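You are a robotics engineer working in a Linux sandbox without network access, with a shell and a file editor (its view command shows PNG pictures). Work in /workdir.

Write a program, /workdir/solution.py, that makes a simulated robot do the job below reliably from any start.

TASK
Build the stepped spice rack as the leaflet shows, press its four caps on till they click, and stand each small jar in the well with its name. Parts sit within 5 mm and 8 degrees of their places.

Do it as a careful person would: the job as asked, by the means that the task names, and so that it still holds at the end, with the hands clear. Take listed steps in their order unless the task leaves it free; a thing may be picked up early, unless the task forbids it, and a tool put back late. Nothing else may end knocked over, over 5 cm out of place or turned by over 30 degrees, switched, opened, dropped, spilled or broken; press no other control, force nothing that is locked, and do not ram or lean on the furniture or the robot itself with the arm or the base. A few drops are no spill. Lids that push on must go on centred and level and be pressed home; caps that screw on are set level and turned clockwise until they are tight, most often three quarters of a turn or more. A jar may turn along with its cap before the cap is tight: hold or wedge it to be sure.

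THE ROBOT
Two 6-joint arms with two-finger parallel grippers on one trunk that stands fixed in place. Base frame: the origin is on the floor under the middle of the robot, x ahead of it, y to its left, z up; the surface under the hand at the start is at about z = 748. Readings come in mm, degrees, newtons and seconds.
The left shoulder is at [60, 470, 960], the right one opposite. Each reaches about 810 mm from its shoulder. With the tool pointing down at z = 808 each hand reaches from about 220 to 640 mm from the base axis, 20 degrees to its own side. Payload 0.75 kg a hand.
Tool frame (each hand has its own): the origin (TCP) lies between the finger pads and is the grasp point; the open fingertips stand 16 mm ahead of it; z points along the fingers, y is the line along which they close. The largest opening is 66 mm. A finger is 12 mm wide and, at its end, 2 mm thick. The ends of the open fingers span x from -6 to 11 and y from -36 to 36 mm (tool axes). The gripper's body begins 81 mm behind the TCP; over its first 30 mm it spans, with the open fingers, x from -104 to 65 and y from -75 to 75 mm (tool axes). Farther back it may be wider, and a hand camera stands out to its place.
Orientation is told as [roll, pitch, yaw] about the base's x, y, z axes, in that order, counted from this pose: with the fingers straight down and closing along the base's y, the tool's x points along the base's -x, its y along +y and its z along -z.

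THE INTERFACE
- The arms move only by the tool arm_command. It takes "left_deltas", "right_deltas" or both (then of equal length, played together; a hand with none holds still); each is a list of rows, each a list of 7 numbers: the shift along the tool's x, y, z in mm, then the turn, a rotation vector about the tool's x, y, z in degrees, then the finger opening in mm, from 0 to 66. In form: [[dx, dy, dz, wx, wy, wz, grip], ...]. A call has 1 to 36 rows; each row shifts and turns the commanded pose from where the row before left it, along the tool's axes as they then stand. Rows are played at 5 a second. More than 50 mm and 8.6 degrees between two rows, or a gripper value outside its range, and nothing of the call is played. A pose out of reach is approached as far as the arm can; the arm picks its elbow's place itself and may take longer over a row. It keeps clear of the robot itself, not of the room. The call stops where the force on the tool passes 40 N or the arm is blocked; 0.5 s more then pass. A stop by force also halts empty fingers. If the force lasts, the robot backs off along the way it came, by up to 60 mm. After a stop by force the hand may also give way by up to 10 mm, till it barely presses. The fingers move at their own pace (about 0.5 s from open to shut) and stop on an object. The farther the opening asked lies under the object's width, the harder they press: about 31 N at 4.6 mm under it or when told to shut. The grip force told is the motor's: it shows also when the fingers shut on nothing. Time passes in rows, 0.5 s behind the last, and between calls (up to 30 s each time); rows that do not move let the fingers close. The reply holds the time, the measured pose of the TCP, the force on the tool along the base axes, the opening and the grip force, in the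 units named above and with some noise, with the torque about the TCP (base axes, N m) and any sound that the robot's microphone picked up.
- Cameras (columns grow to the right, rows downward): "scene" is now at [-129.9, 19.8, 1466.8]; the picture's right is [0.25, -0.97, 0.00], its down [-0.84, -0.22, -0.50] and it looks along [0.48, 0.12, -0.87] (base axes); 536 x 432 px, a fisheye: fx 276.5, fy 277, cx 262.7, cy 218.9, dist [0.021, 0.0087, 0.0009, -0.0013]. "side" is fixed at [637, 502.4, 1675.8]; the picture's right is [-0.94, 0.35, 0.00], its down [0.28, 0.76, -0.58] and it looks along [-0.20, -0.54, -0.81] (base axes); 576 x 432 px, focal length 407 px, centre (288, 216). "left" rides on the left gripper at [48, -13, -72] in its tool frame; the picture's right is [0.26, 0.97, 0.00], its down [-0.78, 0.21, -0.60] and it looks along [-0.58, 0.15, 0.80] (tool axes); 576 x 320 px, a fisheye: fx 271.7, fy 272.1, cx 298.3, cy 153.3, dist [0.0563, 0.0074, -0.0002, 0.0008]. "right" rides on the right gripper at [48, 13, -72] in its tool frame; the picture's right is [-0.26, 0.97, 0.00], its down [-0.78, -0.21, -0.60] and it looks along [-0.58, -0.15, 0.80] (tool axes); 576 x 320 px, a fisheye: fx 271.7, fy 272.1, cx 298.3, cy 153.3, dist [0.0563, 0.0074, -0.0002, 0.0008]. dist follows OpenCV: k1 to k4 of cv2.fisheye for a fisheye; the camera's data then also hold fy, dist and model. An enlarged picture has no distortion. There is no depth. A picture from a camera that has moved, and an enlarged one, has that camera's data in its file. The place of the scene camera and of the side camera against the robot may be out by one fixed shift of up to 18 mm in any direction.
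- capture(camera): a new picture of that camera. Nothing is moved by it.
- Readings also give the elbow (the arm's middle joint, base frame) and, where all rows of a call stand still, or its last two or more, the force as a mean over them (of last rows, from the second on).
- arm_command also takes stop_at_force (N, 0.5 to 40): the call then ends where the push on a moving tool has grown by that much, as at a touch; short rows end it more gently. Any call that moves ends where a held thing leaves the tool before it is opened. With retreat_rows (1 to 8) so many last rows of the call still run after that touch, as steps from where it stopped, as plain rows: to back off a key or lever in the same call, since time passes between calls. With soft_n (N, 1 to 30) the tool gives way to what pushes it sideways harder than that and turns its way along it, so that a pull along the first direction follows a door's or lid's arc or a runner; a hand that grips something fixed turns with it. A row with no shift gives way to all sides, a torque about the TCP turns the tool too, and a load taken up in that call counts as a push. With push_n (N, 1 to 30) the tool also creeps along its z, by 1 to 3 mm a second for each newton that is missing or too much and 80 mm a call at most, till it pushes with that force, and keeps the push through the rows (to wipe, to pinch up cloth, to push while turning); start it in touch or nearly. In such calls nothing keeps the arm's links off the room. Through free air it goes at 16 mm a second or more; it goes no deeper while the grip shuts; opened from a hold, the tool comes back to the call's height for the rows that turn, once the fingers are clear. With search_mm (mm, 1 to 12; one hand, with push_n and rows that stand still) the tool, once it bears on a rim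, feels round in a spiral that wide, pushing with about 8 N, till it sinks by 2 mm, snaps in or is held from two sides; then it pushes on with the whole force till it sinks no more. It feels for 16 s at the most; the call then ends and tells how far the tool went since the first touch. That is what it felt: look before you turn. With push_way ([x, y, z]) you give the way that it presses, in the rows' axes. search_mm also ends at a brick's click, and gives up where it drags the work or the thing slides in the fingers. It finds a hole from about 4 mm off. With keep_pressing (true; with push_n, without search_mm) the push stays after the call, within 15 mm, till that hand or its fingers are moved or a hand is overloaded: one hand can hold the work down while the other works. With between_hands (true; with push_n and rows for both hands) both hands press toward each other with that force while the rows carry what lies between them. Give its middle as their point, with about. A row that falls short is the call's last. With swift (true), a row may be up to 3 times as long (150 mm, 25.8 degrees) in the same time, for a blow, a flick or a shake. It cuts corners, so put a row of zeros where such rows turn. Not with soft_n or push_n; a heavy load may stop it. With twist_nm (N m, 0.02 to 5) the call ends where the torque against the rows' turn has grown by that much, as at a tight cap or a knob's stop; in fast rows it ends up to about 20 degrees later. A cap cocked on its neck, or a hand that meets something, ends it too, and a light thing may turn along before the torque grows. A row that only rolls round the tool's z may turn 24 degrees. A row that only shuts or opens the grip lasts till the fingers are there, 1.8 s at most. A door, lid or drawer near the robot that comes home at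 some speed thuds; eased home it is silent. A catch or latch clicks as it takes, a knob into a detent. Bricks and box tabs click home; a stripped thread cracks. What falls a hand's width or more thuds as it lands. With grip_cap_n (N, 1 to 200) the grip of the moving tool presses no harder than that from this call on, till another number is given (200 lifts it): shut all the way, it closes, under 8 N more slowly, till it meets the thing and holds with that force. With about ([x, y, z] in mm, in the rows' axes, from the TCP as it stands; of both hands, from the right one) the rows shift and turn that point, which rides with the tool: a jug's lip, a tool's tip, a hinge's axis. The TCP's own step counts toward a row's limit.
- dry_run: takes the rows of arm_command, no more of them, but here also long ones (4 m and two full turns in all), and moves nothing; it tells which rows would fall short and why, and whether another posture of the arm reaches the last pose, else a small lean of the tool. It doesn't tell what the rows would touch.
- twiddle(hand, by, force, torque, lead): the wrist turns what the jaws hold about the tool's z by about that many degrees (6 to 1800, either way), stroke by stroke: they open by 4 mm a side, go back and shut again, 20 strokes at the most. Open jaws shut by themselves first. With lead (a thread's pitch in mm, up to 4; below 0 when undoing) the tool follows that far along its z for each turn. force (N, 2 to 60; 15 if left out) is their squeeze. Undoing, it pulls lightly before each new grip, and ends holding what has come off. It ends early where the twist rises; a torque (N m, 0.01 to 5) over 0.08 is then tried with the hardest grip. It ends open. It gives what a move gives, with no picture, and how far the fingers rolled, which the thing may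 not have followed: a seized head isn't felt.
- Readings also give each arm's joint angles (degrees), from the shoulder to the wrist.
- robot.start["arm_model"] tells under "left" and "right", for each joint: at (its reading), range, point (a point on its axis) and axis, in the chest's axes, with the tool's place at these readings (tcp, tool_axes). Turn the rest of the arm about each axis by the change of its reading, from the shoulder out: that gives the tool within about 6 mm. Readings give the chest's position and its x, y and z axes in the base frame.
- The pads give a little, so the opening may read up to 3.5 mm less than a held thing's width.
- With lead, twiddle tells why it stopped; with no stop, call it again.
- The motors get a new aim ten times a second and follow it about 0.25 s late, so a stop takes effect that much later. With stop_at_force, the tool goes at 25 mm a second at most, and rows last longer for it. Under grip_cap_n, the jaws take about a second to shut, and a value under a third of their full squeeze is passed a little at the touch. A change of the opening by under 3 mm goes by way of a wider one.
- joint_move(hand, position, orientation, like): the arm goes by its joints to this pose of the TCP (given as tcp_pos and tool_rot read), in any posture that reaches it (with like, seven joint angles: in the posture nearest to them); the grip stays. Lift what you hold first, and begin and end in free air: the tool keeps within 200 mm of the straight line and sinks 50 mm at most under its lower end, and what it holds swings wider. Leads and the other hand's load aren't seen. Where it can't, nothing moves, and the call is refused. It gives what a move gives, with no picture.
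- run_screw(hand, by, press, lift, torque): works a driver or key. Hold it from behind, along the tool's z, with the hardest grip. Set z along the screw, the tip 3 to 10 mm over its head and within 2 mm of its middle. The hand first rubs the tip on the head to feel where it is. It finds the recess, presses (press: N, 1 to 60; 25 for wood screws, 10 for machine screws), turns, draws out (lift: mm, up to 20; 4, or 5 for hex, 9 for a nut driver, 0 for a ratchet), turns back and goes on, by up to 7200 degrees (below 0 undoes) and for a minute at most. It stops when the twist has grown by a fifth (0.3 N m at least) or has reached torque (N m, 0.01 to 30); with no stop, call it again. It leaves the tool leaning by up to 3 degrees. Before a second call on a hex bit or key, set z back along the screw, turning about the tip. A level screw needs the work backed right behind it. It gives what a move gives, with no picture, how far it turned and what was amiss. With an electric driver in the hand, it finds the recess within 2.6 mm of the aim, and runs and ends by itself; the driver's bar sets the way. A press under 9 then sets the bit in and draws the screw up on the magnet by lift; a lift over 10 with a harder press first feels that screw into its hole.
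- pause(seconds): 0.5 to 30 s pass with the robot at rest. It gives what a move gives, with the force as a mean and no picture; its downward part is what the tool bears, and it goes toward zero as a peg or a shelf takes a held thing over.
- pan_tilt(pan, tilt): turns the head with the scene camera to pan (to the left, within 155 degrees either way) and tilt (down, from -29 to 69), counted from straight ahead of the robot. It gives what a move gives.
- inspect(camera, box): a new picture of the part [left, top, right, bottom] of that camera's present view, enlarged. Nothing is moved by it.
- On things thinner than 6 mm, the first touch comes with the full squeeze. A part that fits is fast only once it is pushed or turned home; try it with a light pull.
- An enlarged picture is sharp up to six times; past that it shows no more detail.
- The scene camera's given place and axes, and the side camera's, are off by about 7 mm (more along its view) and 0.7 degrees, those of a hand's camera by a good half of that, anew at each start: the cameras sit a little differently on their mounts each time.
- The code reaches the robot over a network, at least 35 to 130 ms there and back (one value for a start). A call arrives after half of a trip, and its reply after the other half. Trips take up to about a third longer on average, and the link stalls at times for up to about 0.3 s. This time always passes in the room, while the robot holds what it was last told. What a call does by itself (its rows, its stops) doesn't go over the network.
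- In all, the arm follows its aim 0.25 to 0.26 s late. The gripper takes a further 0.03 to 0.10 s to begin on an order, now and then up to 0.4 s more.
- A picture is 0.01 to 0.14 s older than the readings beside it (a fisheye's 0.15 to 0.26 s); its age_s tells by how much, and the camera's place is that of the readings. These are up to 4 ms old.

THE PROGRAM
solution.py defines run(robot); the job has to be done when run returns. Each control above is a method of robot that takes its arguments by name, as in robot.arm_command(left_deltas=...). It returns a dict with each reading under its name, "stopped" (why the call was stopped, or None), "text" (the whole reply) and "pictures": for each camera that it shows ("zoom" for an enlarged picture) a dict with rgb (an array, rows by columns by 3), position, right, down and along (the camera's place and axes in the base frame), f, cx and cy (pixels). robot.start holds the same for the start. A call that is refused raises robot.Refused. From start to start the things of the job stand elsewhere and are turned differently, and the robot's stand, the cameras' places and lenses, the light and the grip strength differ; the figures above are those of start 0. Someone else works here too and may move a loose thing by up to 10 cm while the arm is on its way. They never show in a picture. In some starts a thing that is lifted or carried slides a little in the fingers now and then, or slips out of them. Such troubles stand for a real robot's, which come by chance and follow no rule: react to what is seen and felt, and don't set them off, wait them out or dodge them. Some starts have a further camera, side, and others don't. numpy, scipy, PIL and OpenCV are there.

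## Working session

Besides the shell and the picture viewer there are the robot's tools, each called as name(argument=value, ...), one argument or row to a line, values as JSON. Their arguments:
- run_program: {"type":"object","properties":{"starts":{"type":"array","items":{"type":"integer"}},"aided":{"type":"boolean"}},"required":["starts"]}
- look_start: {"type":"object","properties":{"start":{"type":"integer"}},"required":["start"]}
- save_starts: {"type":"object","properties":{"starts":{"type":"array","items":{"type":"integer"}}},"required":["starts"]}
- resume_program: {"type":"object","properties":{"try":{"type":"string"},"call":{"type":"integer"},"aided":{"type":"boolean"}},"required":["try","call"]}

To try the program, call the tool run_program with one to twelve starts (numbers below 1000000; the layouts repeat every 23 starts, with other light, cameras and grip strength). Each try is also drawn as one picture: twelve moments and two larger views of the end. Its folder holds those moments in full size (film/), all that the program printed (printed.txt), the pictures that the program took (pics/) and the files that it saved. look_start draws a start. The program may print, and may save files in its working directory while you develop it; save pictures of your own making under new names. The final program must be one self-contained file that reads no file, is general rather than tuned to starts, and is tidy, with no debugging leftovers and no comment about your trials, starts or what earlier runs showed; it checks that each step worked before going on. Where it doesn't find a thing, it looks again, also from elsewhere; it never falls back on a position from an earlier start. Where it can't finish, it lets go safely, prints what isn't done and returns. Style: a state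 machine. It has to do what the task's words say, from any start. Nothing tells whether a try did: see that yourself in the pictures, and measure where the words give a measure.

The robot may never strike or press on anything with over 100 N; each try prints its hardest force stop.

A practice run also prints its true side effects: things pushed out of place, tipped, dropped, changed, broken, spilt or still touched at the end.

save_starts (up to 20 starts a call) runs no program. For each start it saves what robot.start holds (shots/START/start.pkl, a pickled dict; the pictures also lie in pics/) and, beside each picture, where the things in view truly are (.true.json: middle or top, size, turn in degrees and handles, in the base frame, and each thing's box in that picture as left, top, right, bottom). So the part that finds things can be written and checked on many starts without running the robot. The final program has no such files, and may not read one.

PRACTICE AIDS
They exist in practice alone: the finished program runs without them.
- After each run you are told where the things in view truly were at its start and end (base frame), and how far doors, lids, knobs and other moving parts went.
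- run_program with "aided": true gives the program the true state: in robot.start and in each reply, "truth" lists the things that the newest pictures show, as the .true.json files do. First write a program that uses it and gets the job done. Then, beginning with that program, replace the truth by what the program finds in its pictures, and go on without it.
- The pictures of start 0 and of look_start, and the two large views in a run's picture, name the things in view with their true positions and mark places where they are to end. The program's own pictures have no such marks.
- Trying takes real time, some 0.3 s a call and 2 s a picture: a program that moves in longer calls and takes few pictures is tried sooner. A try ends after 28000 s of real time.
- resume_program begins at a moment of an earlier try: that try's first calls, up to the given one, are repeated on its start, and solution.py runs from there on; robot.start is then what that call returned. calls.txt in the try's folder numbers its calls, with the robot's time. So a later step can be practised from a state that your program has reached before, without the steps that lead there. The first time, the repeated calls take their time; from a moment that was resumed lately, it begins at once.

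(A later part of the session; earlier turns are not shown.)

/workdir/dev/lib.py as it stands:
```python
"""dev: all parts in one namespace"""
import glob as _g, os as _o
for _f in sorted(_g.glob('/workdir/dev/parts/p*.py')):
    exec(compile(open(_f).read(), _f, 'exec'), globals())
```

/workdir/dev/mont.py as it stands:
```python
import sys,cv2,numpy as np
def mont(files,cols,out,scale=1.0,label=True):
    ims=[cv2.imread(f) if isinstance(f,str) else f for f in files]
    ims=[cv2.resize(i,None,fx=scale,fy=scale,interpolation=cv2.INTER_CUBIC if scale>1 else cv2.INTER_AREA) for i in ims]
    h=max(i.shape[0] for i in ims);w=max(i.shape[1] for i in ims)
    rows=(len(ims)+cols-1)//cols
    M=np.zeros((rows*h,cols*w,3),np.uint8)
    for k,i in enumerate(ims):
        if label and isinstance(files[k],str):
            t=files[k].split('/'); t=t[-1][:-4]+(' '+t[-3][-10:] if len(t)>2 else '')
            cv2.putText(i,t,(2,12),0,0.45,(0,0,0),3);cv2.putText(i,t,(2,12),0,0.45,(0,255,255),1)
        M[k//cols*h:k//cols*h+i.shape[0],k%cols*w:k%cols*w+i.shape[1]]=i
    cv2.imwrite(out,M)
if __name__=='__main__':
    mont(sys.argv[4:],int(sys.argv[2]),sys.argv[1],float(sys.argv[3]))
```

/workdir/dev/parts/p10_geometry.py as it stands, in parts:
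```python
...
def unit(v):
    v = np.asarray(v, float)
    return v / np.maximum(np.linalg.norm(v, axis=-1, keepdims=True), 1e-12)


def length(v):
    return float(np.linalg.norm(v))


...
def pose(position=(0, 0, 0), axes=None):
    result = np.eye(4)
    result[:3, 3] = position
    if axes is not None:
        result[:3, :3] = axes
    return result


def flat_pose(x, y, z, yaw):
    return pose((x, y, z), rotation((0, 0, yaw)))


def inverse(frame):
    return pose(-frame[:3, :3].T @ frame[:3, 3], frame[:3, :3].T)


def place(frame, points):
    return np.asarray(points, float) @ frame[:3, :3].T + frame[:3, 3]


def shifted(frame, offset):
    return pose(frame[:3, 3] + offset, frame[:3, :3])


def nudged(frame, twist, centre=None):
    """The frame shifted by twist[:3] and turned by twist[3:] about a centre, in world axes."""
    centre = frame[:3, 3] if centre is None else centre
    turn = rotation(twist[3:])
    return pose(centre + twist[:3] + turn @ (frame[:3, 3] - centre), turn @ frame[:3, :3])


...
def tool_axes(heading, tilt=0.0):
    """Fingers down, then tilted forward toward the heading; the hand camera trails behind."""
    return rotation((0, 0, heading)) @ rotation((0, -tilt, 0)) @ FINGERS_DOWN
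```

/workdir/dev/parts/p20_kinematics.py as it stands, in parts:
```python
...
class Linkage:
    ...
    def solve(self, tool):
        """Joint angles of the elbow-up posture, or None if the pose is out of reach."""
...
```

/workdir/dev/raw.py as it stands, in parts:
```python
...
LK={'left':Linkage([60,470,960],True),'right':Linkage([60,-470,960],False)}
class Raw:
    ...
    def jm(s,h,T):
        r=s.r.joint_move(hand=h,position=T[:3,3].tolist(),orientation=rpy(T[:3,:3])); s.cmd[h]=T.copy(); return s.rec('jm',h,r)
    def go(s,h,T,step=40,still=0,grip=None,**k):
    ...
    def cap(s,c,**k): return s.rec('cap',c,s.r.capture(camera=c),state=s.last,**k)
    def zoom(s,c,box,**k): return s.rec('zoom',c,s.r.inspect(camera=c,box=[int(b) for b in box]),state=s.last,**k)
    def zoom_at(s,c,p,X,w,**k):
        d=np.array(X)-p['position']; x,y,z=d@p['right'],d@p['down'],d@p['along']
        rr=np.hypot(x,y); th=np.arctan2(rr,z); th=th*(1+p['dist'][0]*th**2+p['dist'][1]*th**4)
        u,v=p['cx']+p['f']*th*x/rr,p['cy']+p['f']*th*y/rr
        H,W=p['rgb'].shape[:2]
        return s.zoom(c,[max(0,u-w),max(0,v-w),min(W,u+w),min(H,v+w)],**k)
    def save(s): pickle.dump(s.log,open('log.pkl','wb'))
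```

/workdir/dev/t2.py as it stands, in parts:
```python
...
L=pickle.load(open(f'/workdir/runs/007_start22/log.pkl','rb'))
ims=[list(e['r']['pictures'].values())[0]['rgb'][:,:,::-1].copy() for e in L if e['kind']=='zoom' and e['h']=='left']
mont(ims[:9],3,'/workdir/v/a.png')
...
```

View /workdir/v/a.png

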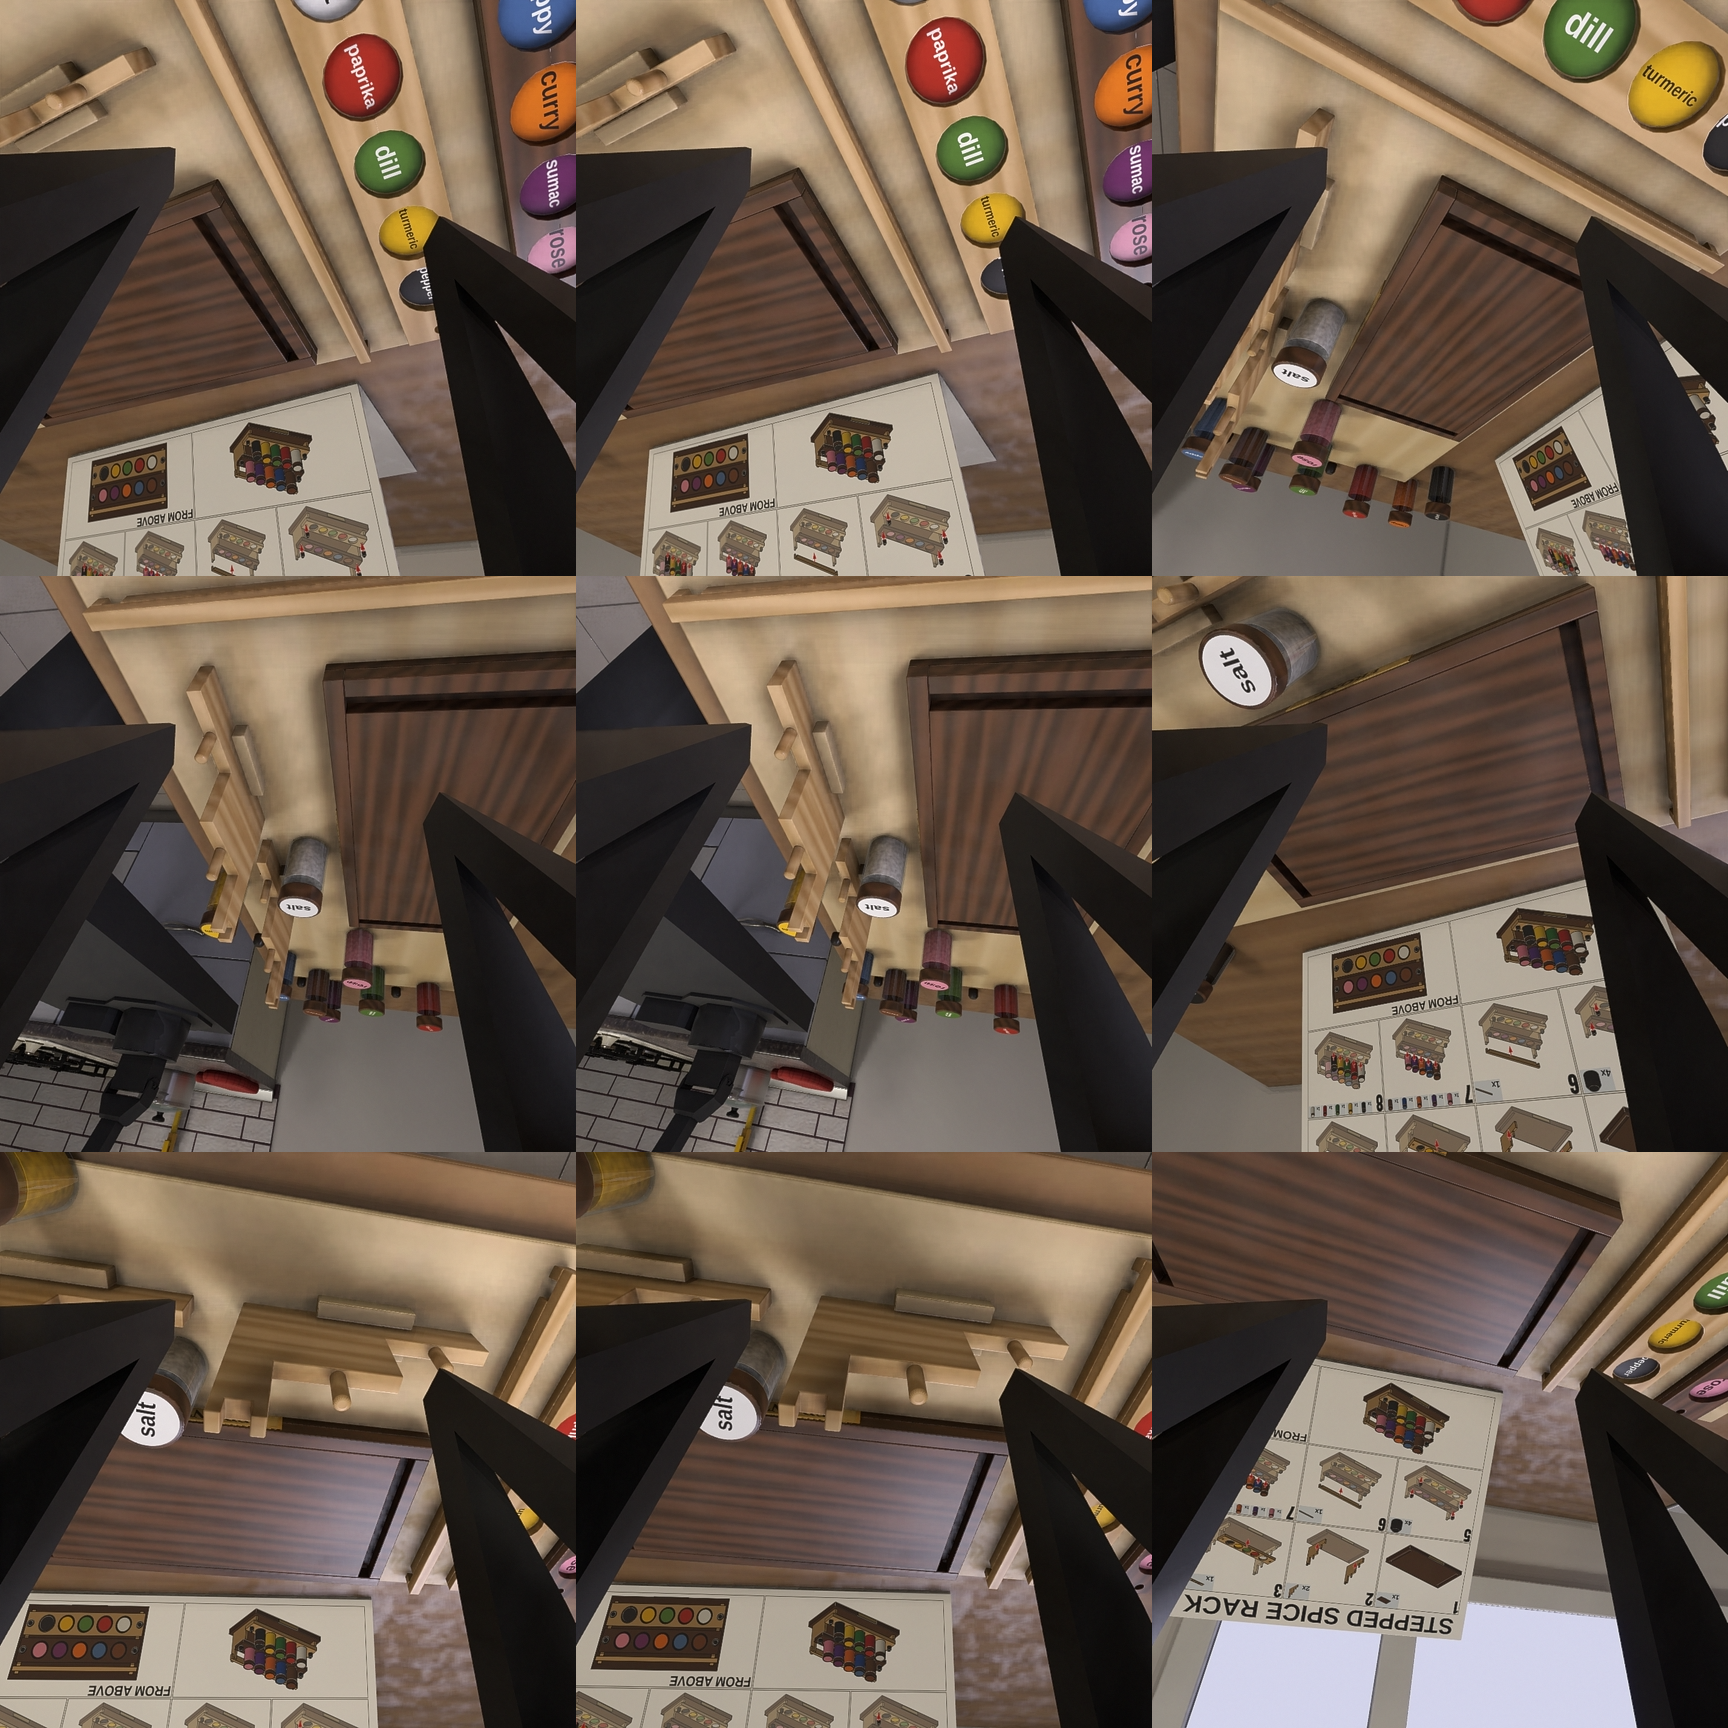

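```bash
cd /workdir; cat > dev/parts/p30_shapes.py <<'E'
# ----------------------------------------------------------------------------------------------
# Shapes: convex solids (for sight lines and clearance) and the outlines that a camera sees
# ----------------------------------------------------------------------------------------------

class Shape:
    """A body made of boxes and of solids of revolution about z, in its own frame."""

    def __init__(self):
        self.boxes, self.drums, self.lines, self.rings, self.turned = [], [], [], [], []

    def box(self, low, high, outlined=True):
        low, high = np.array(low, float), np.array(high, float)
        self.boxes.append((low, high))
        if outlined:
            self.prism([(low[0], low[2]), (high[0], low[2]), (high[0], high[2]),
                        (low[0], high[2])], low[1], high[1])
        return self

    def prism(self, profile, near, far):
        """Outline of an (x, z) profile drawn out along y."""
        for y in (near, far):
            self.loop([(x, y, z) for x, z in profile])
        self.lines += [(np.array([x, near, z]), np.array([x, far, z])) for x, z in profile]
        return self

    def loop(self, corners):
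        corners = np.array(corners, float)
        self.lines += list(zip(corners, np.roll(corners, -1, axis=0)))
        return self

    def drum(self, x, y, radius, bottom, top):
        self.drums.append((x, y, radius, bottom, top))
        return self

    def ring(self, x, y, z, radius):
        self.rings.append((np.array([x, y, z], float), radius))
        return self

    def lathe(self, x, y, profile):
        """Silhouette of a (radius, z) profile, given from the bottom up."""
        self.turned += [(np.array([x, y, 0.0]), a, b) for a, b in zip(profile, profile[1:])]
        return self

    def bounds(self):
        lows = [low for low, _ in self.boxes] + [(x - r, y - r, z) for x, y, r, z, _ in self.drums]
        highs = [top for _, top in self.boxes] + [(x + r, y + r, z) for x, y, r, _, z in self.drums]
        return np.min(lows, axis=0), np.max(highs, axis=0)

    def outline(self, eye, focal, pitch):
        """Points about pitch pixels apart on all edges, and half the edge piece at each."""
        lines = list(self.lines)
        for centre, (r0, z0), (r1, z1) in self.turned:
            seen = eye - centre
            distance = math.hypot(seen[0], seen[1])
            facing = (r0 + (seen[2] - z0) * (r1 - r0) / (z1 - z0)) / max(distance, 1e-6)
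            if abs(facing) < 1.0:
                for side in (-1.0, 1.0):
                    angle = math.atan2(seen[1], seen[0]) + side * math.acos(facing)
                    out = np.array([math.cos(angle), math.sin(angle), 0.0])
                    lines.append((centre + r0 * out + z0 * UP, centre + r1 * out + z1 * UP))
        points, halves = [], []
        for a, b in lines:
            ends = [np.linalg.norm(p - eye) for p in (a, (a + b) / 2, b)]
            count = int(np.clip(round(length(b - a) * focal / np.mean(ends) / pitch), 1, 60))
            points.append(a + np.outer((np.arange(count) + 0.5) / count, b - a))
            halves.append(np.tile((b - a) * 0.38 / count, (count, 1)))
        for centre, radius in self.rings:
            pixels = radius * focal / length(centre - eye)
            count = int(np.clip(2 * math.pi * pixels / pitch, 10, 48))
            angle = np.arange(count) * 2 * math.pi / count
            out = np.c_[np.cos(angle), np.sin(angle), np.zeros(count)]
            half = radius * min(2.4 / count, math.sqrt(0.5 / pixels))
            points.append(centre + radius * out)
            halves.append(np.cross(UP, out) * half)
        if not points:
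            return np.zeros((0, 3)), np.zeros((0, 3))
        return np.vstack(points), np.vstack(halves)

    def blocks(self, eye, points, margin):
        """Whether the solids, grown by margin, cut each sight line from the eye to a point."""
        ray = points - eye
        ray = np.where(np.abs(ray) < 1e-9, 1e-9, ray)
        hit = np.zeros(len(points), bool)
        for low, high in self.boxes:
            t0, t1 = (low - margin - eye) / ray, (high + margin - eye) / ray
            enter, leave = np.minimum(t0, t1).max(axis=1), np.maximum(t0, t1).min(axis=1)
            hit |= (enter < leave) & (enter < 1.0) & (leave > 0.0)
        for x, y, radius, bottom, top in self.drums:
            offset = eye[:2] - (x, y)
            a, b = (ray[:, :2] ** 2).sum(axis=1), ray[:, :2] @ offset
            root = b * b - a * (offset @ offset - (radius + margin) ** 2)
            width = np.sqrt(np.maximum(root, 0.0))
            t0, t1 = (bottom - margin - eye[2]) / ray[:, 2], (top + margin - eye[2]) / ray[:, 2]
            enter = np.maximum((-b - width) / a, np.minimum(t0, t1))
            leave = np.minimum((-b + width) / a, np.maximum(t0, t1))
            hit |= (root > 0.0) & (enter < leave) & (enter < 1.0) & (leave > 0.0)
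        return hit

    def distance(self, points):
        """Signed distance from each point to the solids."""
        nearest = np.full(len(points), np.inf)
        gaps = [np.maximum(low - points, points - high) for low, high in self.boxes]
        gaps += [np.c_[np.hypot(points[:, 0] - x, points[:, 1] - y) - radius,
                       np.maximum(bottom - points[:, 2], points[:, 2] - top)]
                 for x, y, radius, bottom, top in self.drums]
        for gap in gaps:
            outside = np.sqrt((np.maximum(gap, 0.0) ** 2).sum(axis=1))
            nearest = np.minimum(nearest, outside + np.minimum(gap.max(axis=1), 0.0))
        return nearest


class Body:
    """A shape at a pose."""

    def __init__(self, shape, frame, name=""):
        self.shape, self.frame, self.name = shape, frame, name

    @property
    def position(self):
        return self.frame[:3, 3]


E
cat > dev/parts/p40_fitting.py <<'E'
# ----------------------------------------------------------------------------------------------
# Pictures, and the fitting of known outlines to the edges in them
# ----------------------------------------------------------------------------------------------

class View:
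    """One picture with its lens; frame is the camera's pose (x right, y down, z ahead)."""

    def __init__(self, picture, frame=None):
        self.rgb = np.ascontiguousarray(picture["rgb"][:, :, :3])
        self.height, self.width = self.rgb.shape[:2]
        self.focal = np.array([picture["f"], picture.get("fy", picture["f"])], float)
        self.centre = np.array([picture["cx"], picture["cy"]], float)
        self.fisheye = picture["dist"] if picture.get("model") == "fisheye" else None
        if self.fisheye is None:
            self.centre -= 0.5
        axes = np.array([picture["right"], picture["down"], picture["along"]], float).T
        left, _, right = np.linalg.svd(axes)
        self.told = pose(picture["position"], left @ right)
        self.frame = self.told if frame is None else frame
        self.tone = cv2.GaussianBlur(np.log(self.rgb.astype(np.float32) + 24.0), (0, 0), 0.7)
        self.blind = None
        self.screens = []

    @property
    def position(self):
        return self.frame[:3, 3]

    def project(self, points):
        local = (np.asarray(points, float) - self.position) @ self.frame[:3, :3]
        if self.fisheye is None:
            flat = local[..., :2] / np.maximum(local[..., 2:], 1e-3)
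        else:
            radius = np.maximum(np.linalg.norm(local[..., :2], axis=-1, keepdims=True), 1e-9)
            angle = np.arctan2(radius, local[..., 2:])
            bent = angle * np.polyval([*self.fisheye[::-1], 1.0], angle**2)
            flat = local[..., :2] * bent / radius
        return flat * self.focal + self.centre

    def rays(self, pixels):
        """World directions through pixels of an enlarged picture."""
        flat = (np.asarray(pixels, float) - self.centre) / self.focal
        return unit(np.concatenate([flat, np.ones_like(flat[..., :1])], -1) @ self.frame[:3, :3].T)

    def on_level(self, pixels, z):
        rays = self.rays(pixels)
        return self.position + rays * (z - self.position[2]) / rays[..., 2:]

    def inside(self, pixels, border=3.0):
        return ((pixels[..., 0] > border) & (pixels[..., 0] < self.width - 1 - border)
                & (pixels[..., 1] > border) & (pixels[..., 1] < self.height - 1 - border))

    def sees(self, points, bodies, margin=-0.25):
        """Which points are in the picture and hidden by no body."""
        pixels = self.project(points)
        seen = self.inside(pixels)
        if self.blind is not None:
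            at = pixels[seen].round().astype(int)
            seen[seen] = ~self.blind[at[:, 1], at[:, 0]]
        for body, grown in [(b, margin) for b in bodies] + self.screens:
            if seen.any():
                into = inverse(body.frame)
                seen[seen] = ~body.shape.blocks(place(into, self.position),
                                                place(into, points[seen]), grown)
        return seen

    def sample(self, image, pixels):
        grid = np.asarray(pixels, np.float32)
        flat = grid.reshape(-1, grid.shape[-2], 2) if grid.ndim > 2 else grid[None]
        values = cv2.remap(image, flat, None, cv2.INTER_LINEAR, borderMode=cv2.BORDER_REPLICATE)
        return values.reshape(grid.shape[:-1] + image.shape[2:])


def spread(shift=0.0, turn=0.0):
    """Six standard deviations as a matrix that maps unit normal numbers to a twist."""
    return np.diag(np.r_[np.broadcast_to(shift, 3), np.broadcast_to(turn, 3)].astype(float))


def own_spread(frame, shift=0.0, turn=0.0):
    """As spread, along the frame's own axes."""
    return np.kron(np.eye(2), frame[:3, :3]) @ spread(shift, turn)


class Unknown:
    """One rigid displacement to be found, shared by some bodies or views."""

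    def __init__(self, members, scatter, centre=None):
        self.members = members if isinstance(members, list) else [members]
        self.scatter = scatter[:, np.abs(scatter).max(axis=0) > 0.0]
        self.centre = self.members[0].position.copy() if centre is None else np.array(centre)
        self.twist = np.zeros(6)
        self.covariance = self.scatter @ self.scatter.T


class Fit:
    """Moves bodies and cameras until the bodies' outlines lie on edges in the pictures."""

    PITCH = 14.0
    EDGE_CONTRAST = 0.03
    EDGE_NOISE = 0.6

    def __init__(self, views, bodies, unknowns, screens=()):
        self.views, self.bodies, self.unknowns = views, bodies, unknowns
        self.screens = list(bodies) + list(screens)
        self.origin = {m: m.frame for u in unknowns for m in u.members}
        stops = np.cumsum([0] + [u.scatter.shape[1] for u in unknowns])
        self.slots = [slice(a, b) for a, b in zip(stops, stops[1:])]
        self.state = np.zeros(stops[-1])
        self.covariance = np.eye(stops[-1])
        self.owner, self.matched = np.zeros(0, int), np.zeros(0, bool)
        self.random = np.random.default_rng(0)

    def apply(self, state):
        self.state = state
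        for member, frame in self.origin.items():
            member.frame = frame
        for unknown, slot in zip(self.unknowns, self.slots):
            unknown.twist = unknown.scatter @ state[slot]
            for member in unknown.members:
                member.frame = nudged(member.frame, unknown.twist, unknown.centre)

    def probes(self, view):
        """Visible outline pieces: pixel, half length, normal, slope by state, and body."""
        points, halves, owner = [], [], []
        for index, body in enumerate(self.bodies):
            eye = place(inverse(body.frame), view.position)
            local, half = body.shape.outline(eye, view.focal[0], self.PITCH)
            points.append(place(body.frame, local))
            halves.append(half @ body.frame[:3, :3].T)
            owner.append(np.full(len(local), index))
        points, halves, owner = np.vstack(points), np.vstack(halves), np.concatenate(owner)
        keep = view.inside(view.project(points))
        points, halves, owner = points[keep], halves[keep], owner[keep]
        ends = np.vstack([points - halves, points + halves])
        keep = view.sees(ends, self.screens).reshape(2, -1).all(axis=0)
        points, halves, owner = points[keep], halves[keep], owner[keep]
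        pixels = view.project(points)
        along = view.project(points + halves) - pixels
        normal = unit(along[:, ::-1] * (1.0, -1.0))
        gain = np.stack([((view.project(points + step) - pixels) * normal).sum(axis=1) * 100.0
                         for step in np.eye(3) * 0.01], axis=1)
        slope = np.zeros((len(points), len(self.state)))
        for unknown, slot in zip(self.unknowns, self.slots):
            share = np.array([b in unknown.members for b in self.bodies], float)[owner]
            share -= view in unknown.members
            lever = np.radians(np.cross(points - unknown.centre - unknown.twist[:3], gain))
            slope[:, slot] = share[:, None] * (np.c_[gain, lever] @ unknown.scatter)
        keep = np.linalg.norm(along, axis=1) > 0.7
        return pixels[keep], along[keep], normal[keep], slope[keep], owner[keep]

    def measure(self, reach=None):
        """Edge strength across every visible piece of outline, up to reach pixels away."""
        found = [(view, *self.probes(view)) for view in self.views]
        slope = np.vstack([f[4] for f in found])
        self.owner = np.concatenate([f[5] for f in found])
        self.matched = np.zeros(len(slope), bool)
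        if len(slope) < 6:
            return None, None
        if reach is None:
            reach = int(np.clip(2.8 * np.percentile(np.linalg.norm(slope, axis=1), 85), 6, 110))
        across = np.arange(-reach - 1.0, reach + 2.0)[None, None, :, None]
        lengthwise = np.linspace(-1.0, 1.0, 7)[None, :, None, None]
        strengths = []
        for view, pixels, along, normal, _, _ in found:
            if len(pixels):
                grid = (pixels[:, None, None] + lengthwise * along[:, None, None]
                        + across * normal[:, None, None])
                profile = view.sample(view.tone, grid).mean(axis=1)
                step = np.sqrt((((profile[:, 2:] - profile[:, :-2]) / 2) ** 2).mean(axis=2))
                strengths.append(step * view.inside(grid[:, 3, 1:-1], 1.0))
        return slope, np.vstack(strengths)

    def peaks(self, strength):
        """Merit of each local maximum of edge strength (else zero) and its exact offset."""
        before, here, after = strength[:, :-2], strength[:, 1:-1], strength[:, 2:]
        sharp = here - 0.7 * cv2.blur(strength, (9, 1))[:, 1:-1]
        merit = np.where((here >= before) & (here > after) & (sharp > 0.002),
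                         sharp / (np.abs(sharp) + self.EDGE_CONTRAST / 3), 0.0)
        shift = 0.5 * (before - after) / np.minimum(before - 2 * here + after, -1e-9)
        middle = (merit.shape[1] - 1) // 2
        return merit, np.arange(-middle, middle + 1) + np.clip(shift, -0.5, 0.5)

    def search(self, starts):
        """Wide search: many trial displacements, each drawn onto ever nearer edges."""
        slope, strength = self.measure()
        if slope is None:
            return
        merit, offset = self.peaks(strength)
        rows, middle = np.arange(len(slope)), (merit.shape[1] - 1) // 2
        gap = np.arange(-middle, middle + 1)[:, None] - np.arange(-middle, middle + 1)
        trials = np.vstack([np.zeros((1, len(self.state))),
                            self.random.normal(0.0, 1.1, (starts, len(self.state))) - self.state])
        first = min(max(middle / 6.0, 1.5), 9.0)
        for width, survivors in zip(np.geomspace(first, 1.0, 5), (120, 60, 30, 12, 1)):
            bell = np.exp(-0.5 * (gap / width) ** 2)
            mass = merit**2 @ bell
            pull = (merit**2 * offset) @ bell / np.maximum(mass, 1e-9)
            value = mass / (0.35 + mass)
            for refine in range(4):
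                moved = trials @ slope.T
                at = np.clip(np.rint(moved).astype(int) + middle, 0, 2 * middle)
                weight = value[rows, at] * (np.abs(moved) <= middle)
                score = weight.sum(axis=1) - 0.5 * ((trials + self.state) ** 2).sum(axis=1)
                keep = np.argsort(-score)[:survivors if refine == 3 else 200]
                trials, moved, at, weight = trials[keep], moved[keep], at[keep], weight[keep]
                if refine < 3:
                    weight = weight / width**2
                    normal = np.einsum("tp,pi,pj->tij", weight, slope, slope, optimize=True)
                    push = (weight * (pull[rows, at] - moved)) @ slope - trials - self.state
                    normal += np.eye(len(self.state))
                    trials = trials + 1.5 * np.linalg.solve(normal, push[..., None])[..., 0]
        self.apply(self.state + trials[0])

    def polish(self, widths):
        """Weighted least squares on the nearest edges."""
        slope, strength = self.measure(6)
        if slope is None:
            return
        merit, offset = self.peaks(strength)
        rows, change = np.arange(len(slope)), np.zeros(len(self.state))
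        for width in widths:
            miss = offset - (slope @ change)[:, None]
            worth = merit * np.exp(-0.5 * (miss / width) ** 2)
            best = worth.argmax(axis=1)
            miss, weight = miss[rows, best], worth[rows, best] / self.EDGE_NOISE**2
            normal = (slope.T * weight) @ slope + np.eye(len(change))
            change += np.linalg.solve(normal, slope.T @ (weight * miss) - self.state - change)
        self.matched = (np.abs(miss) < 1.2) & (merit[rows, best] > 0.3)
        self.covariance = np.linalg.inv(normal)
        self.apply(self.state + change)

    def run(self, starts=1500):
        if starts:
            self.search(starts)
        self.polish((2.5, 2.0, 1.5, 1.2))
        self.polish((1.2, 1.0, 0.9))
        for unknown, slot in zip(self.unknowns, self.slots):
            unknown.covariance = unknown.scatter @ self.covariance[slot, slot] @ unknown.scatter.T
        return self

    def undo(self):
        self.apply(np.zeros(len(self.state)))

    def support(self, body=None):
        """The share of the visible outline that lies on edges, and how many pieces do."""
        chosen = self.matched if body is None else self.matched[
            self.owner == self.bodies.index(body)]
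        return (float(chosen.mean()) if len(chosen) else 0.0), int(chosen.sum())


E
cat > dev/viz.py <<'E'
from raw import *
from mont import mont
np.set_printoptions(linewidth=200,suppress=True,precision=2)
def draw(view,bodies,screens=(),scale=1,crop=None,col=(0,255,0)):
    im=cv2.resize(view.rgb[:,:,::-1],None,fx=scale,fy=scale,interpolation=cv2.INTER_CUBIC).copy()
    if bodies:
        F=Fit([view],bodies,[Unknown(view,spread(1,1))],screens)
        px,al,no,sl,ow=F.probes(view)
        for p,a in zip(px,al):
            A=((p-a*.6+.5)*scale-.5)*16;B=((p+a*.6+.5)*scale-.5)*16
            cv2.line(im,tuple(A.round().astype(int)),tuple(B.round().astype(int)),col,1,cv2.LINE_AA,4)
    if crop is not None: im=im[crop[1]*scale:crop[3]*scale,crop[0]*scale:crop[2]*scale]
    return im
def ortho(view,origin,ex,ey,rx,ry,res=0.25,grid=10):
    xs=np.arange(rx[0],rx[1],res);ys=np.arange(ry[1],ry[0],-res)
    P=np.array(origin)+xs[None,:,None]*np.array(ex)+ys[:,None,None]*np.array(ey)
    im=view.sample(view.rgb,view.project(P))[:,:,::-1].copy()
    for x in range(int(np.ceil(rx[0]/grid))*grid,int(rx[1]),grid):
        u=int(round((x-rx[0])/res))
        for y in range(int(np.ceil(ry[0]/grid))*grid,int(ry[1]),grid):
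            v=int(round((ry[1]-y)/res)); cv2.drawMarker(im,(u,v),(0,255,0),0,5,1)
        if x%(2*grid)==0: cv2.putText(im,str(x),(u-8,12),0,.4,(0,0,255),1)
    for y in range(int(np.ceil(ry[0]/grid))*grid,int(ry[1]),grid):
        cv2.putText(im,str(y),(0,int((ry[1]-y)/res)+4),0,.4,(0,0,255),1)
    return im
def pics(L,kind,h): return [e for e in L if e['kind']==kind and e['h']==h]
def pic(e): return list(e['r']['pictures'].values())[0]
E
cat > dev/t3.py <<'E'
import sys; sys.path.insert(0,'/workdir/dev')
from viz import *
L=pickle.load(open(f'/workdir/runs/007_start22/log.pkl','rb'))
V=[View(pic(e)) for e in pics(L,'zoom','scene')]
pl=Body(Shape().box((-88,-162,0),(88,162,20)),flat_pose(550,40,760,0))
sh=Shape().box((-28,-156,0),(28,156,14))
B=[pl,Body(sh,flat_pose(490,310,760,90)),Body(sh,flat_pose(490,400,760,90))]
t=time.time()
U=Unknown(V,spread(7,.7)); F=Fit(V,B,[U]).run(); print(time.time()-t,U.twist,F.support(),np.sqrt(np.diag(U.covariance)))
pickle.dump(V[0].frame,open('/workdir/dev/cam22.pkl','wb'))
a=ortho(V[5],(380,130,760),(0,-1,0),(0,0,1),(-90,90),(-10,135),.2)
b=ortho(V[3],(550,40,780),(0,-1,0),(1,0,0),(-175,5),(-95,95),.25)
c=ortho(V[7],(490,310,774),(1,0,0),(0,1,0),(-165,165),(-85,35),.2)
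cv2.imwrite('/workdir/v/a.png',np.vstack([np.hstack([np.pad(a,((0,35),(0,0),(0,0))),np.pad(b,((0,0),(0,30),(0,0)))]),c]))
E
python3 dev/t3.py
```

```text
0.9826645851135254 [17.68 11.22 -3.44  0.32 -0.12  0.52] (0.9242282507015903, 988) [0.31 0.37 0.29 0.02 0.02 0.01]
```

View /workdir/v/a.png

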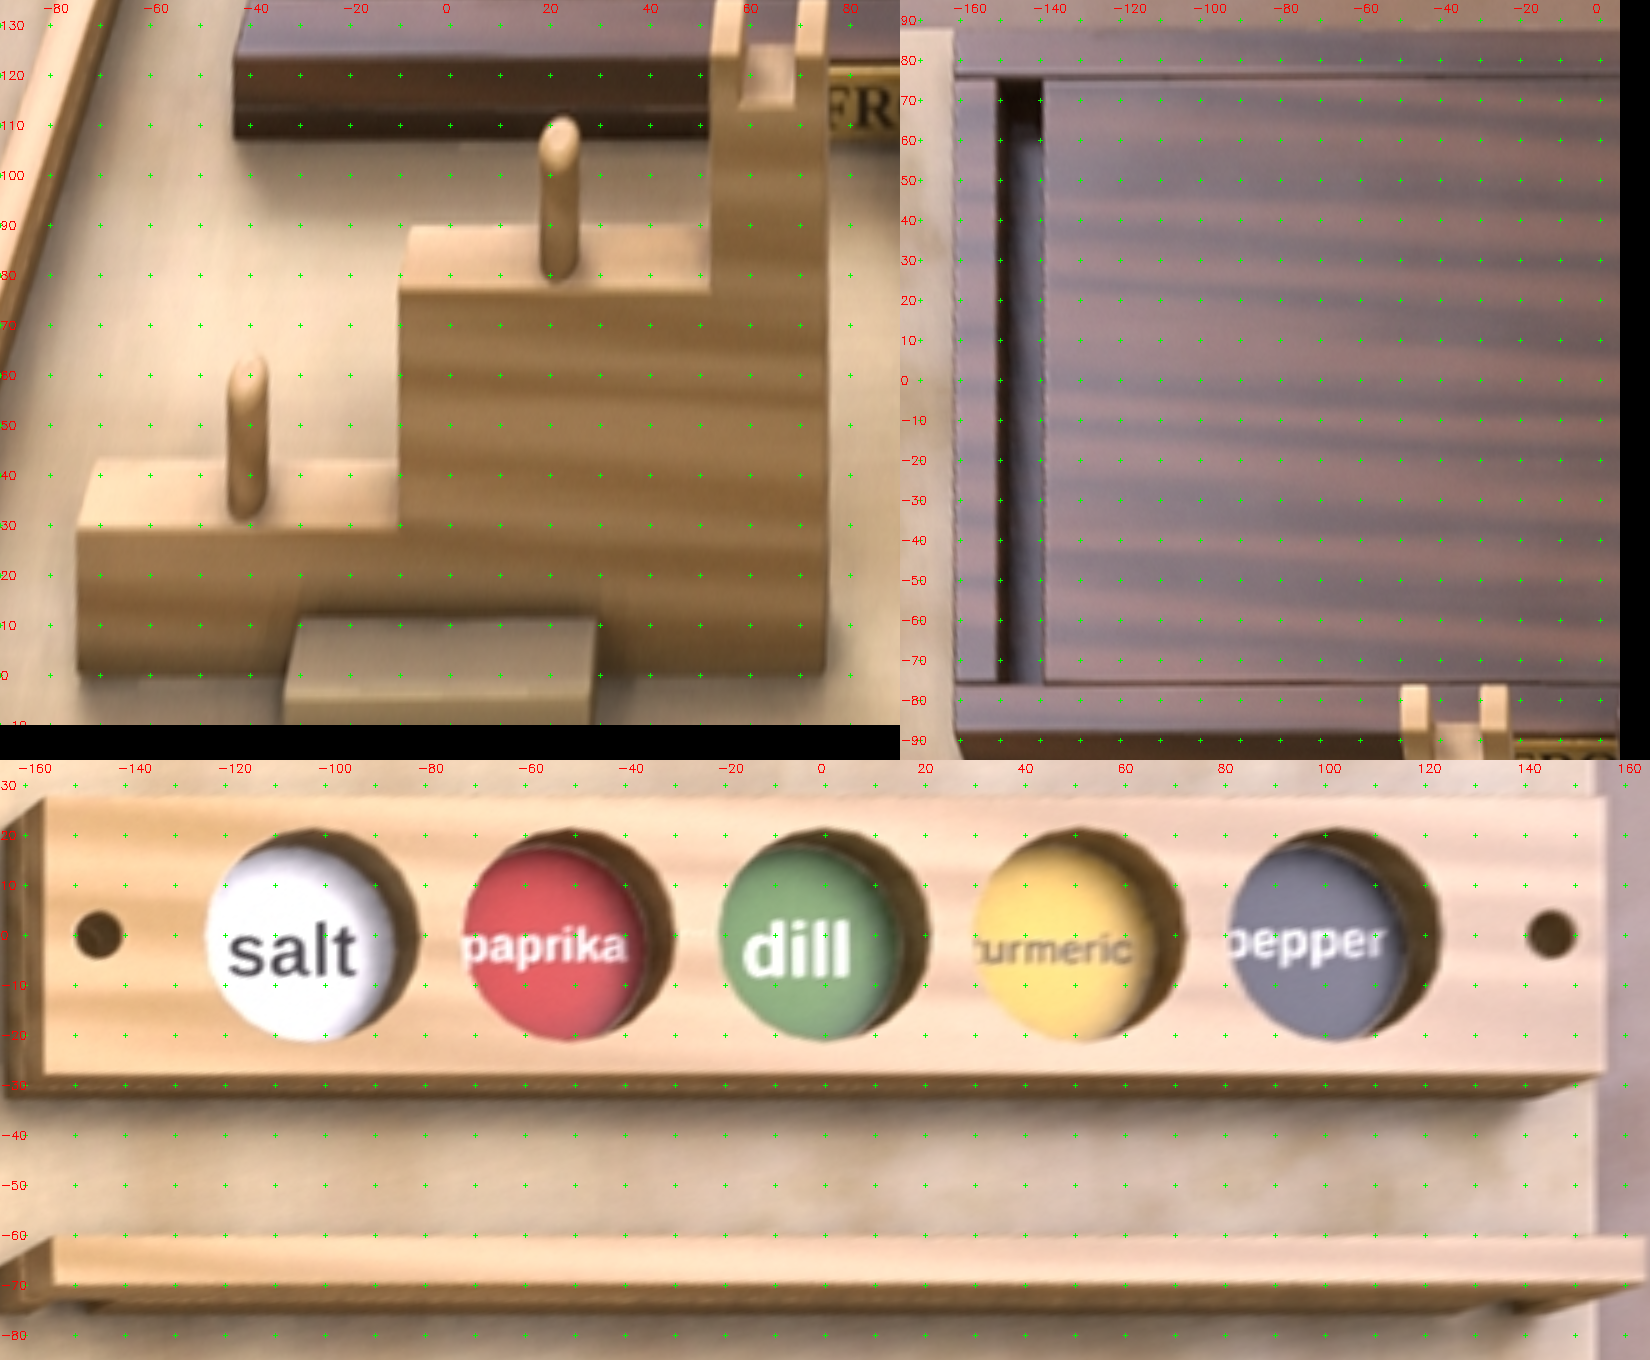

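```bash
cd /workdir; cat > solution.py <<'E'
import sys; sys.path.insert(0,'/workdir/dev')
from raw import *
def run(robot):
    R=Raw(robot)
    park={h:pose([150,720*s,1100],tool_axes(60*s)) for h,s in [('left',1),('right',-1)]}
    for h in HANDS: R.jm(h,park[h])
    robot.pan_tilt(pan=0,tilt=48)
    p=R.cap('scene')['pictures']['scene']
    for X,w in [([480,370,780],72),([480,0,780],75),([480,-370,780],72),([575,-325,770],45),([330,-480,770],45)]: R.zoom_at('scene',p,X,w)
    X=np.array([330.,150,1120]); d=unit(X-p['position']); side=unit(np.cross(d,UP)); dn=np.cross(d,side)
    dn=dn if dn[2]<0 else -dn
    # gripper views: tool z across the line of sight
    for tag,xa in [('x',-d),('y',np.cross(d,side))]:
        z=side; x=xa if tag=='x' else -dn
        T=pose(X,np.c_[x,np.cross(z,x),z]); print(tag,LK['left'].solve(T))
        R.jm('left',T)
        for g in (66,0):
            R.go('left',T,grip=g,still=3)
            R.zoom_at('scene',p,X-z*100,85,tag=tag); R.zoom_at('scene',p,X-z*30,45,tag=tag)
            R.zoom('left',[128,0,448,320],tag='g%d'%g)
        R.go('left',T,grip=66,still=3)
    for X,hd,tl in [([400,190,850],-70,25),([600,200,850],-70,25),([340,170,860],-20,0),([360,215,840],0,0)]:
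        T=pose(X,tool_axes(hd,tl)); R.jm('left',shifted(T,[0,0,90])); R.go('left',T,still=2)
        R.zoom('left',[128,0,448,320]); R.go('left',shifted(T,[0,0,90]))
    R.cap('left'); R.zoom('left',[0,0,576,320])
    R.jm('left',park['left'])
    for X,hd,tl in [([290,-515,800],0,10),([560,-345,870],10,-20),([440,-280,870],30,30)]:
        T=pose(X,tool_axes(hd,tl)); R.jm('right',shifted(T,[0,0,90])); R.go('right',T,still=2)
        R.zoom('right',[128,0,448,320]); R.zoom('right',[218,50,378,210]); R.go('right',shifted(T,[0,0,90]))
    R.save()
E
```

```text
(no output)
```

run_program(
  starts=[0],
)

```text
start 0: the program crashed; ended at 51 s after 54 calls; force stops 0; side effects: none; picture: runs/008_start0/film.png
truly, at the start (base frame, mm): spice rack plinth middle [550.0, -60.0, 770.0], turned -90.0 degrees; stepped side middle [385.0, 30.0, 822.0], turned 180.0 degrees; stepped side middle [385.0, -150.0, 822.0], turned 180.0 degrees; small salt jar middle [710.0, -348.0, 783.0], turned -72.0 degrees; small paprika jar middle [345.0, -324.0, 795.0], turned -6.0 degrees; small dill jar middle [337.0, -137.0, 795.0], turned -169.0 degrees; small turmeric jar middle [550.0, -280.0, 795.0], turned -81.0 degrees; small pepper jar middle [681.0, -483.0, 783.0], turned -95.0 degrees; light jar shelf middle [490.0, 210.0, 767.0], turned 0.0 degrees; small cinnamon jar middle [598.0, -538.0, 768.0], turned -180.0 degrees; small poppy jar middle [505.0, -534.0, 783.0], turned 42.0 degrees; small curry jar middle [472.0, -296.0, 795.0], turned -166.0 degrees; small sumac jar middle [326.0, -439.0, 795.0], turned 131.0 degrees; small rose jar middle [515.0, -393.0, 795.0], turned 163.0 degrees; dark jar shelf middle [537.0, 336.0, 767.0], turned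 -11.0 degrees; notched rail middle [490.0, 143.0, 770.0], turned 0.0 degrees
truly, at the end (base frame, mm): spice rack plinth middle [550.0, -60.0, 770.0], turned -90.0 degrees; stepped side middle [385.0, 30.0, 822.0], turned 180.0 degrees; stepped side middle [385.0, -150.0, 822.0], turned 180.0 degrees; small salt jar middle [710.0, -348.0, 783.0], turned -72.0 degrees; small paprika jar middle [345.0, -324.0, 795.0], turned -6.0 degrees; small dill jar middle [337.0, -137.0, 795.0], turned -169.0 degrees; small turmeric jar middle [550.0, -280.0, 795.0], turned -81.0 degrees; small pepper jar middle [681.0, -483.0, 783.0], turned -95.0 degrees; light jar shelf middle [490.0, 210.0, 767.0], turned 0.0 degrees; small cinnamon jar middle [598.0, -538.0, 768.0], turned -180.0 degrees; small poppy jar middle [505.0, -534.0, 783.0], turned 42.0 degrees; small curry jar middle [472.0, -296.0, 795.0], turned -166.0 degrees; small sumac jar middle [326.0, -439.0, 795.0], turned 131.0 degrees; small rose jar middle [515.0, -393.0, 795.0], turned 163.0 degrees; dark jar shelf middle [537.0, 336.0, 767.0], turned -11.0 degrees; notched rail middle [490.0, 143.0, 770.0], turned 0.0 degrees
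x [ 32.44547764 -14.84588065 133.82751003 121.11653114  46.98508714
  -3.35410559]
y [ 32.44547764 -14.84588065 133.82751003 121.11653114  46.98508714
  86.64589441]
Traceback (most recent call last):
  File "solution.py", line 28, in run
    T=pose(X,tool_axes(hd,tl)); R.jm('right',shifted(T,[0,0,90])); R.go('right',T,still=2)
                                ~~~~^^^^^^^^^^^^^^^^^^^^^^^^^^^^^
  File "/workdir/dev/raw.py", line 13, in jm
    r=s.r.joint_move(hand=h,position=T[:3,3].tolist(),orientation=rpy(T[:3,:3])); s.cmd[h]=T.copy(); return s.rec('jm',h,r)
Refused: it found no way there; nothing moved
```

```bash
cd /workdir; d=$(ls -d runs/* | tail -1); ls $d/pics/*zoom.png | wc -l; python3 dev/mont.py v/a.png 4 0.8 $(ls $d/pics/*zoom.png | sed -n 6,17p);  python3 dev/mont.py v/b.png 4 0.8 $(ls $d/pics/*zoom.png | sed -n 18,30p); cat $d/printed.txt
```

```text
24
x [ 32.44547764 -14.84588065 133.82751003 121.11653114  46.98508714
  -3.35410559]
y [ 32.44547764 -14.84588065 133.82751003 121.11653114  46.98508714
  86.64589441]
Traceback (most recent call last):
  File "solution.py", line 28, in run
    T=pose(X,tool_axes(hd,tl)); R.jm('right',shifted(T,[0,0,90])); R.go('right',T,still=2)
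                                ~~~~^^^^^^^^^^^^^^^^^^^^^^^^^^^^^
  File "/workdir/dev/raw.py", line 13, in jm
    r=s.r.joint_move(hand=h,position=T[:3,3].tolist(),orientation=rpy(T[:3,:3])); s.cmd[h]=T.copy(); return s.rec('jm',h,r)
Refused: it found no way there; nothing moved
```

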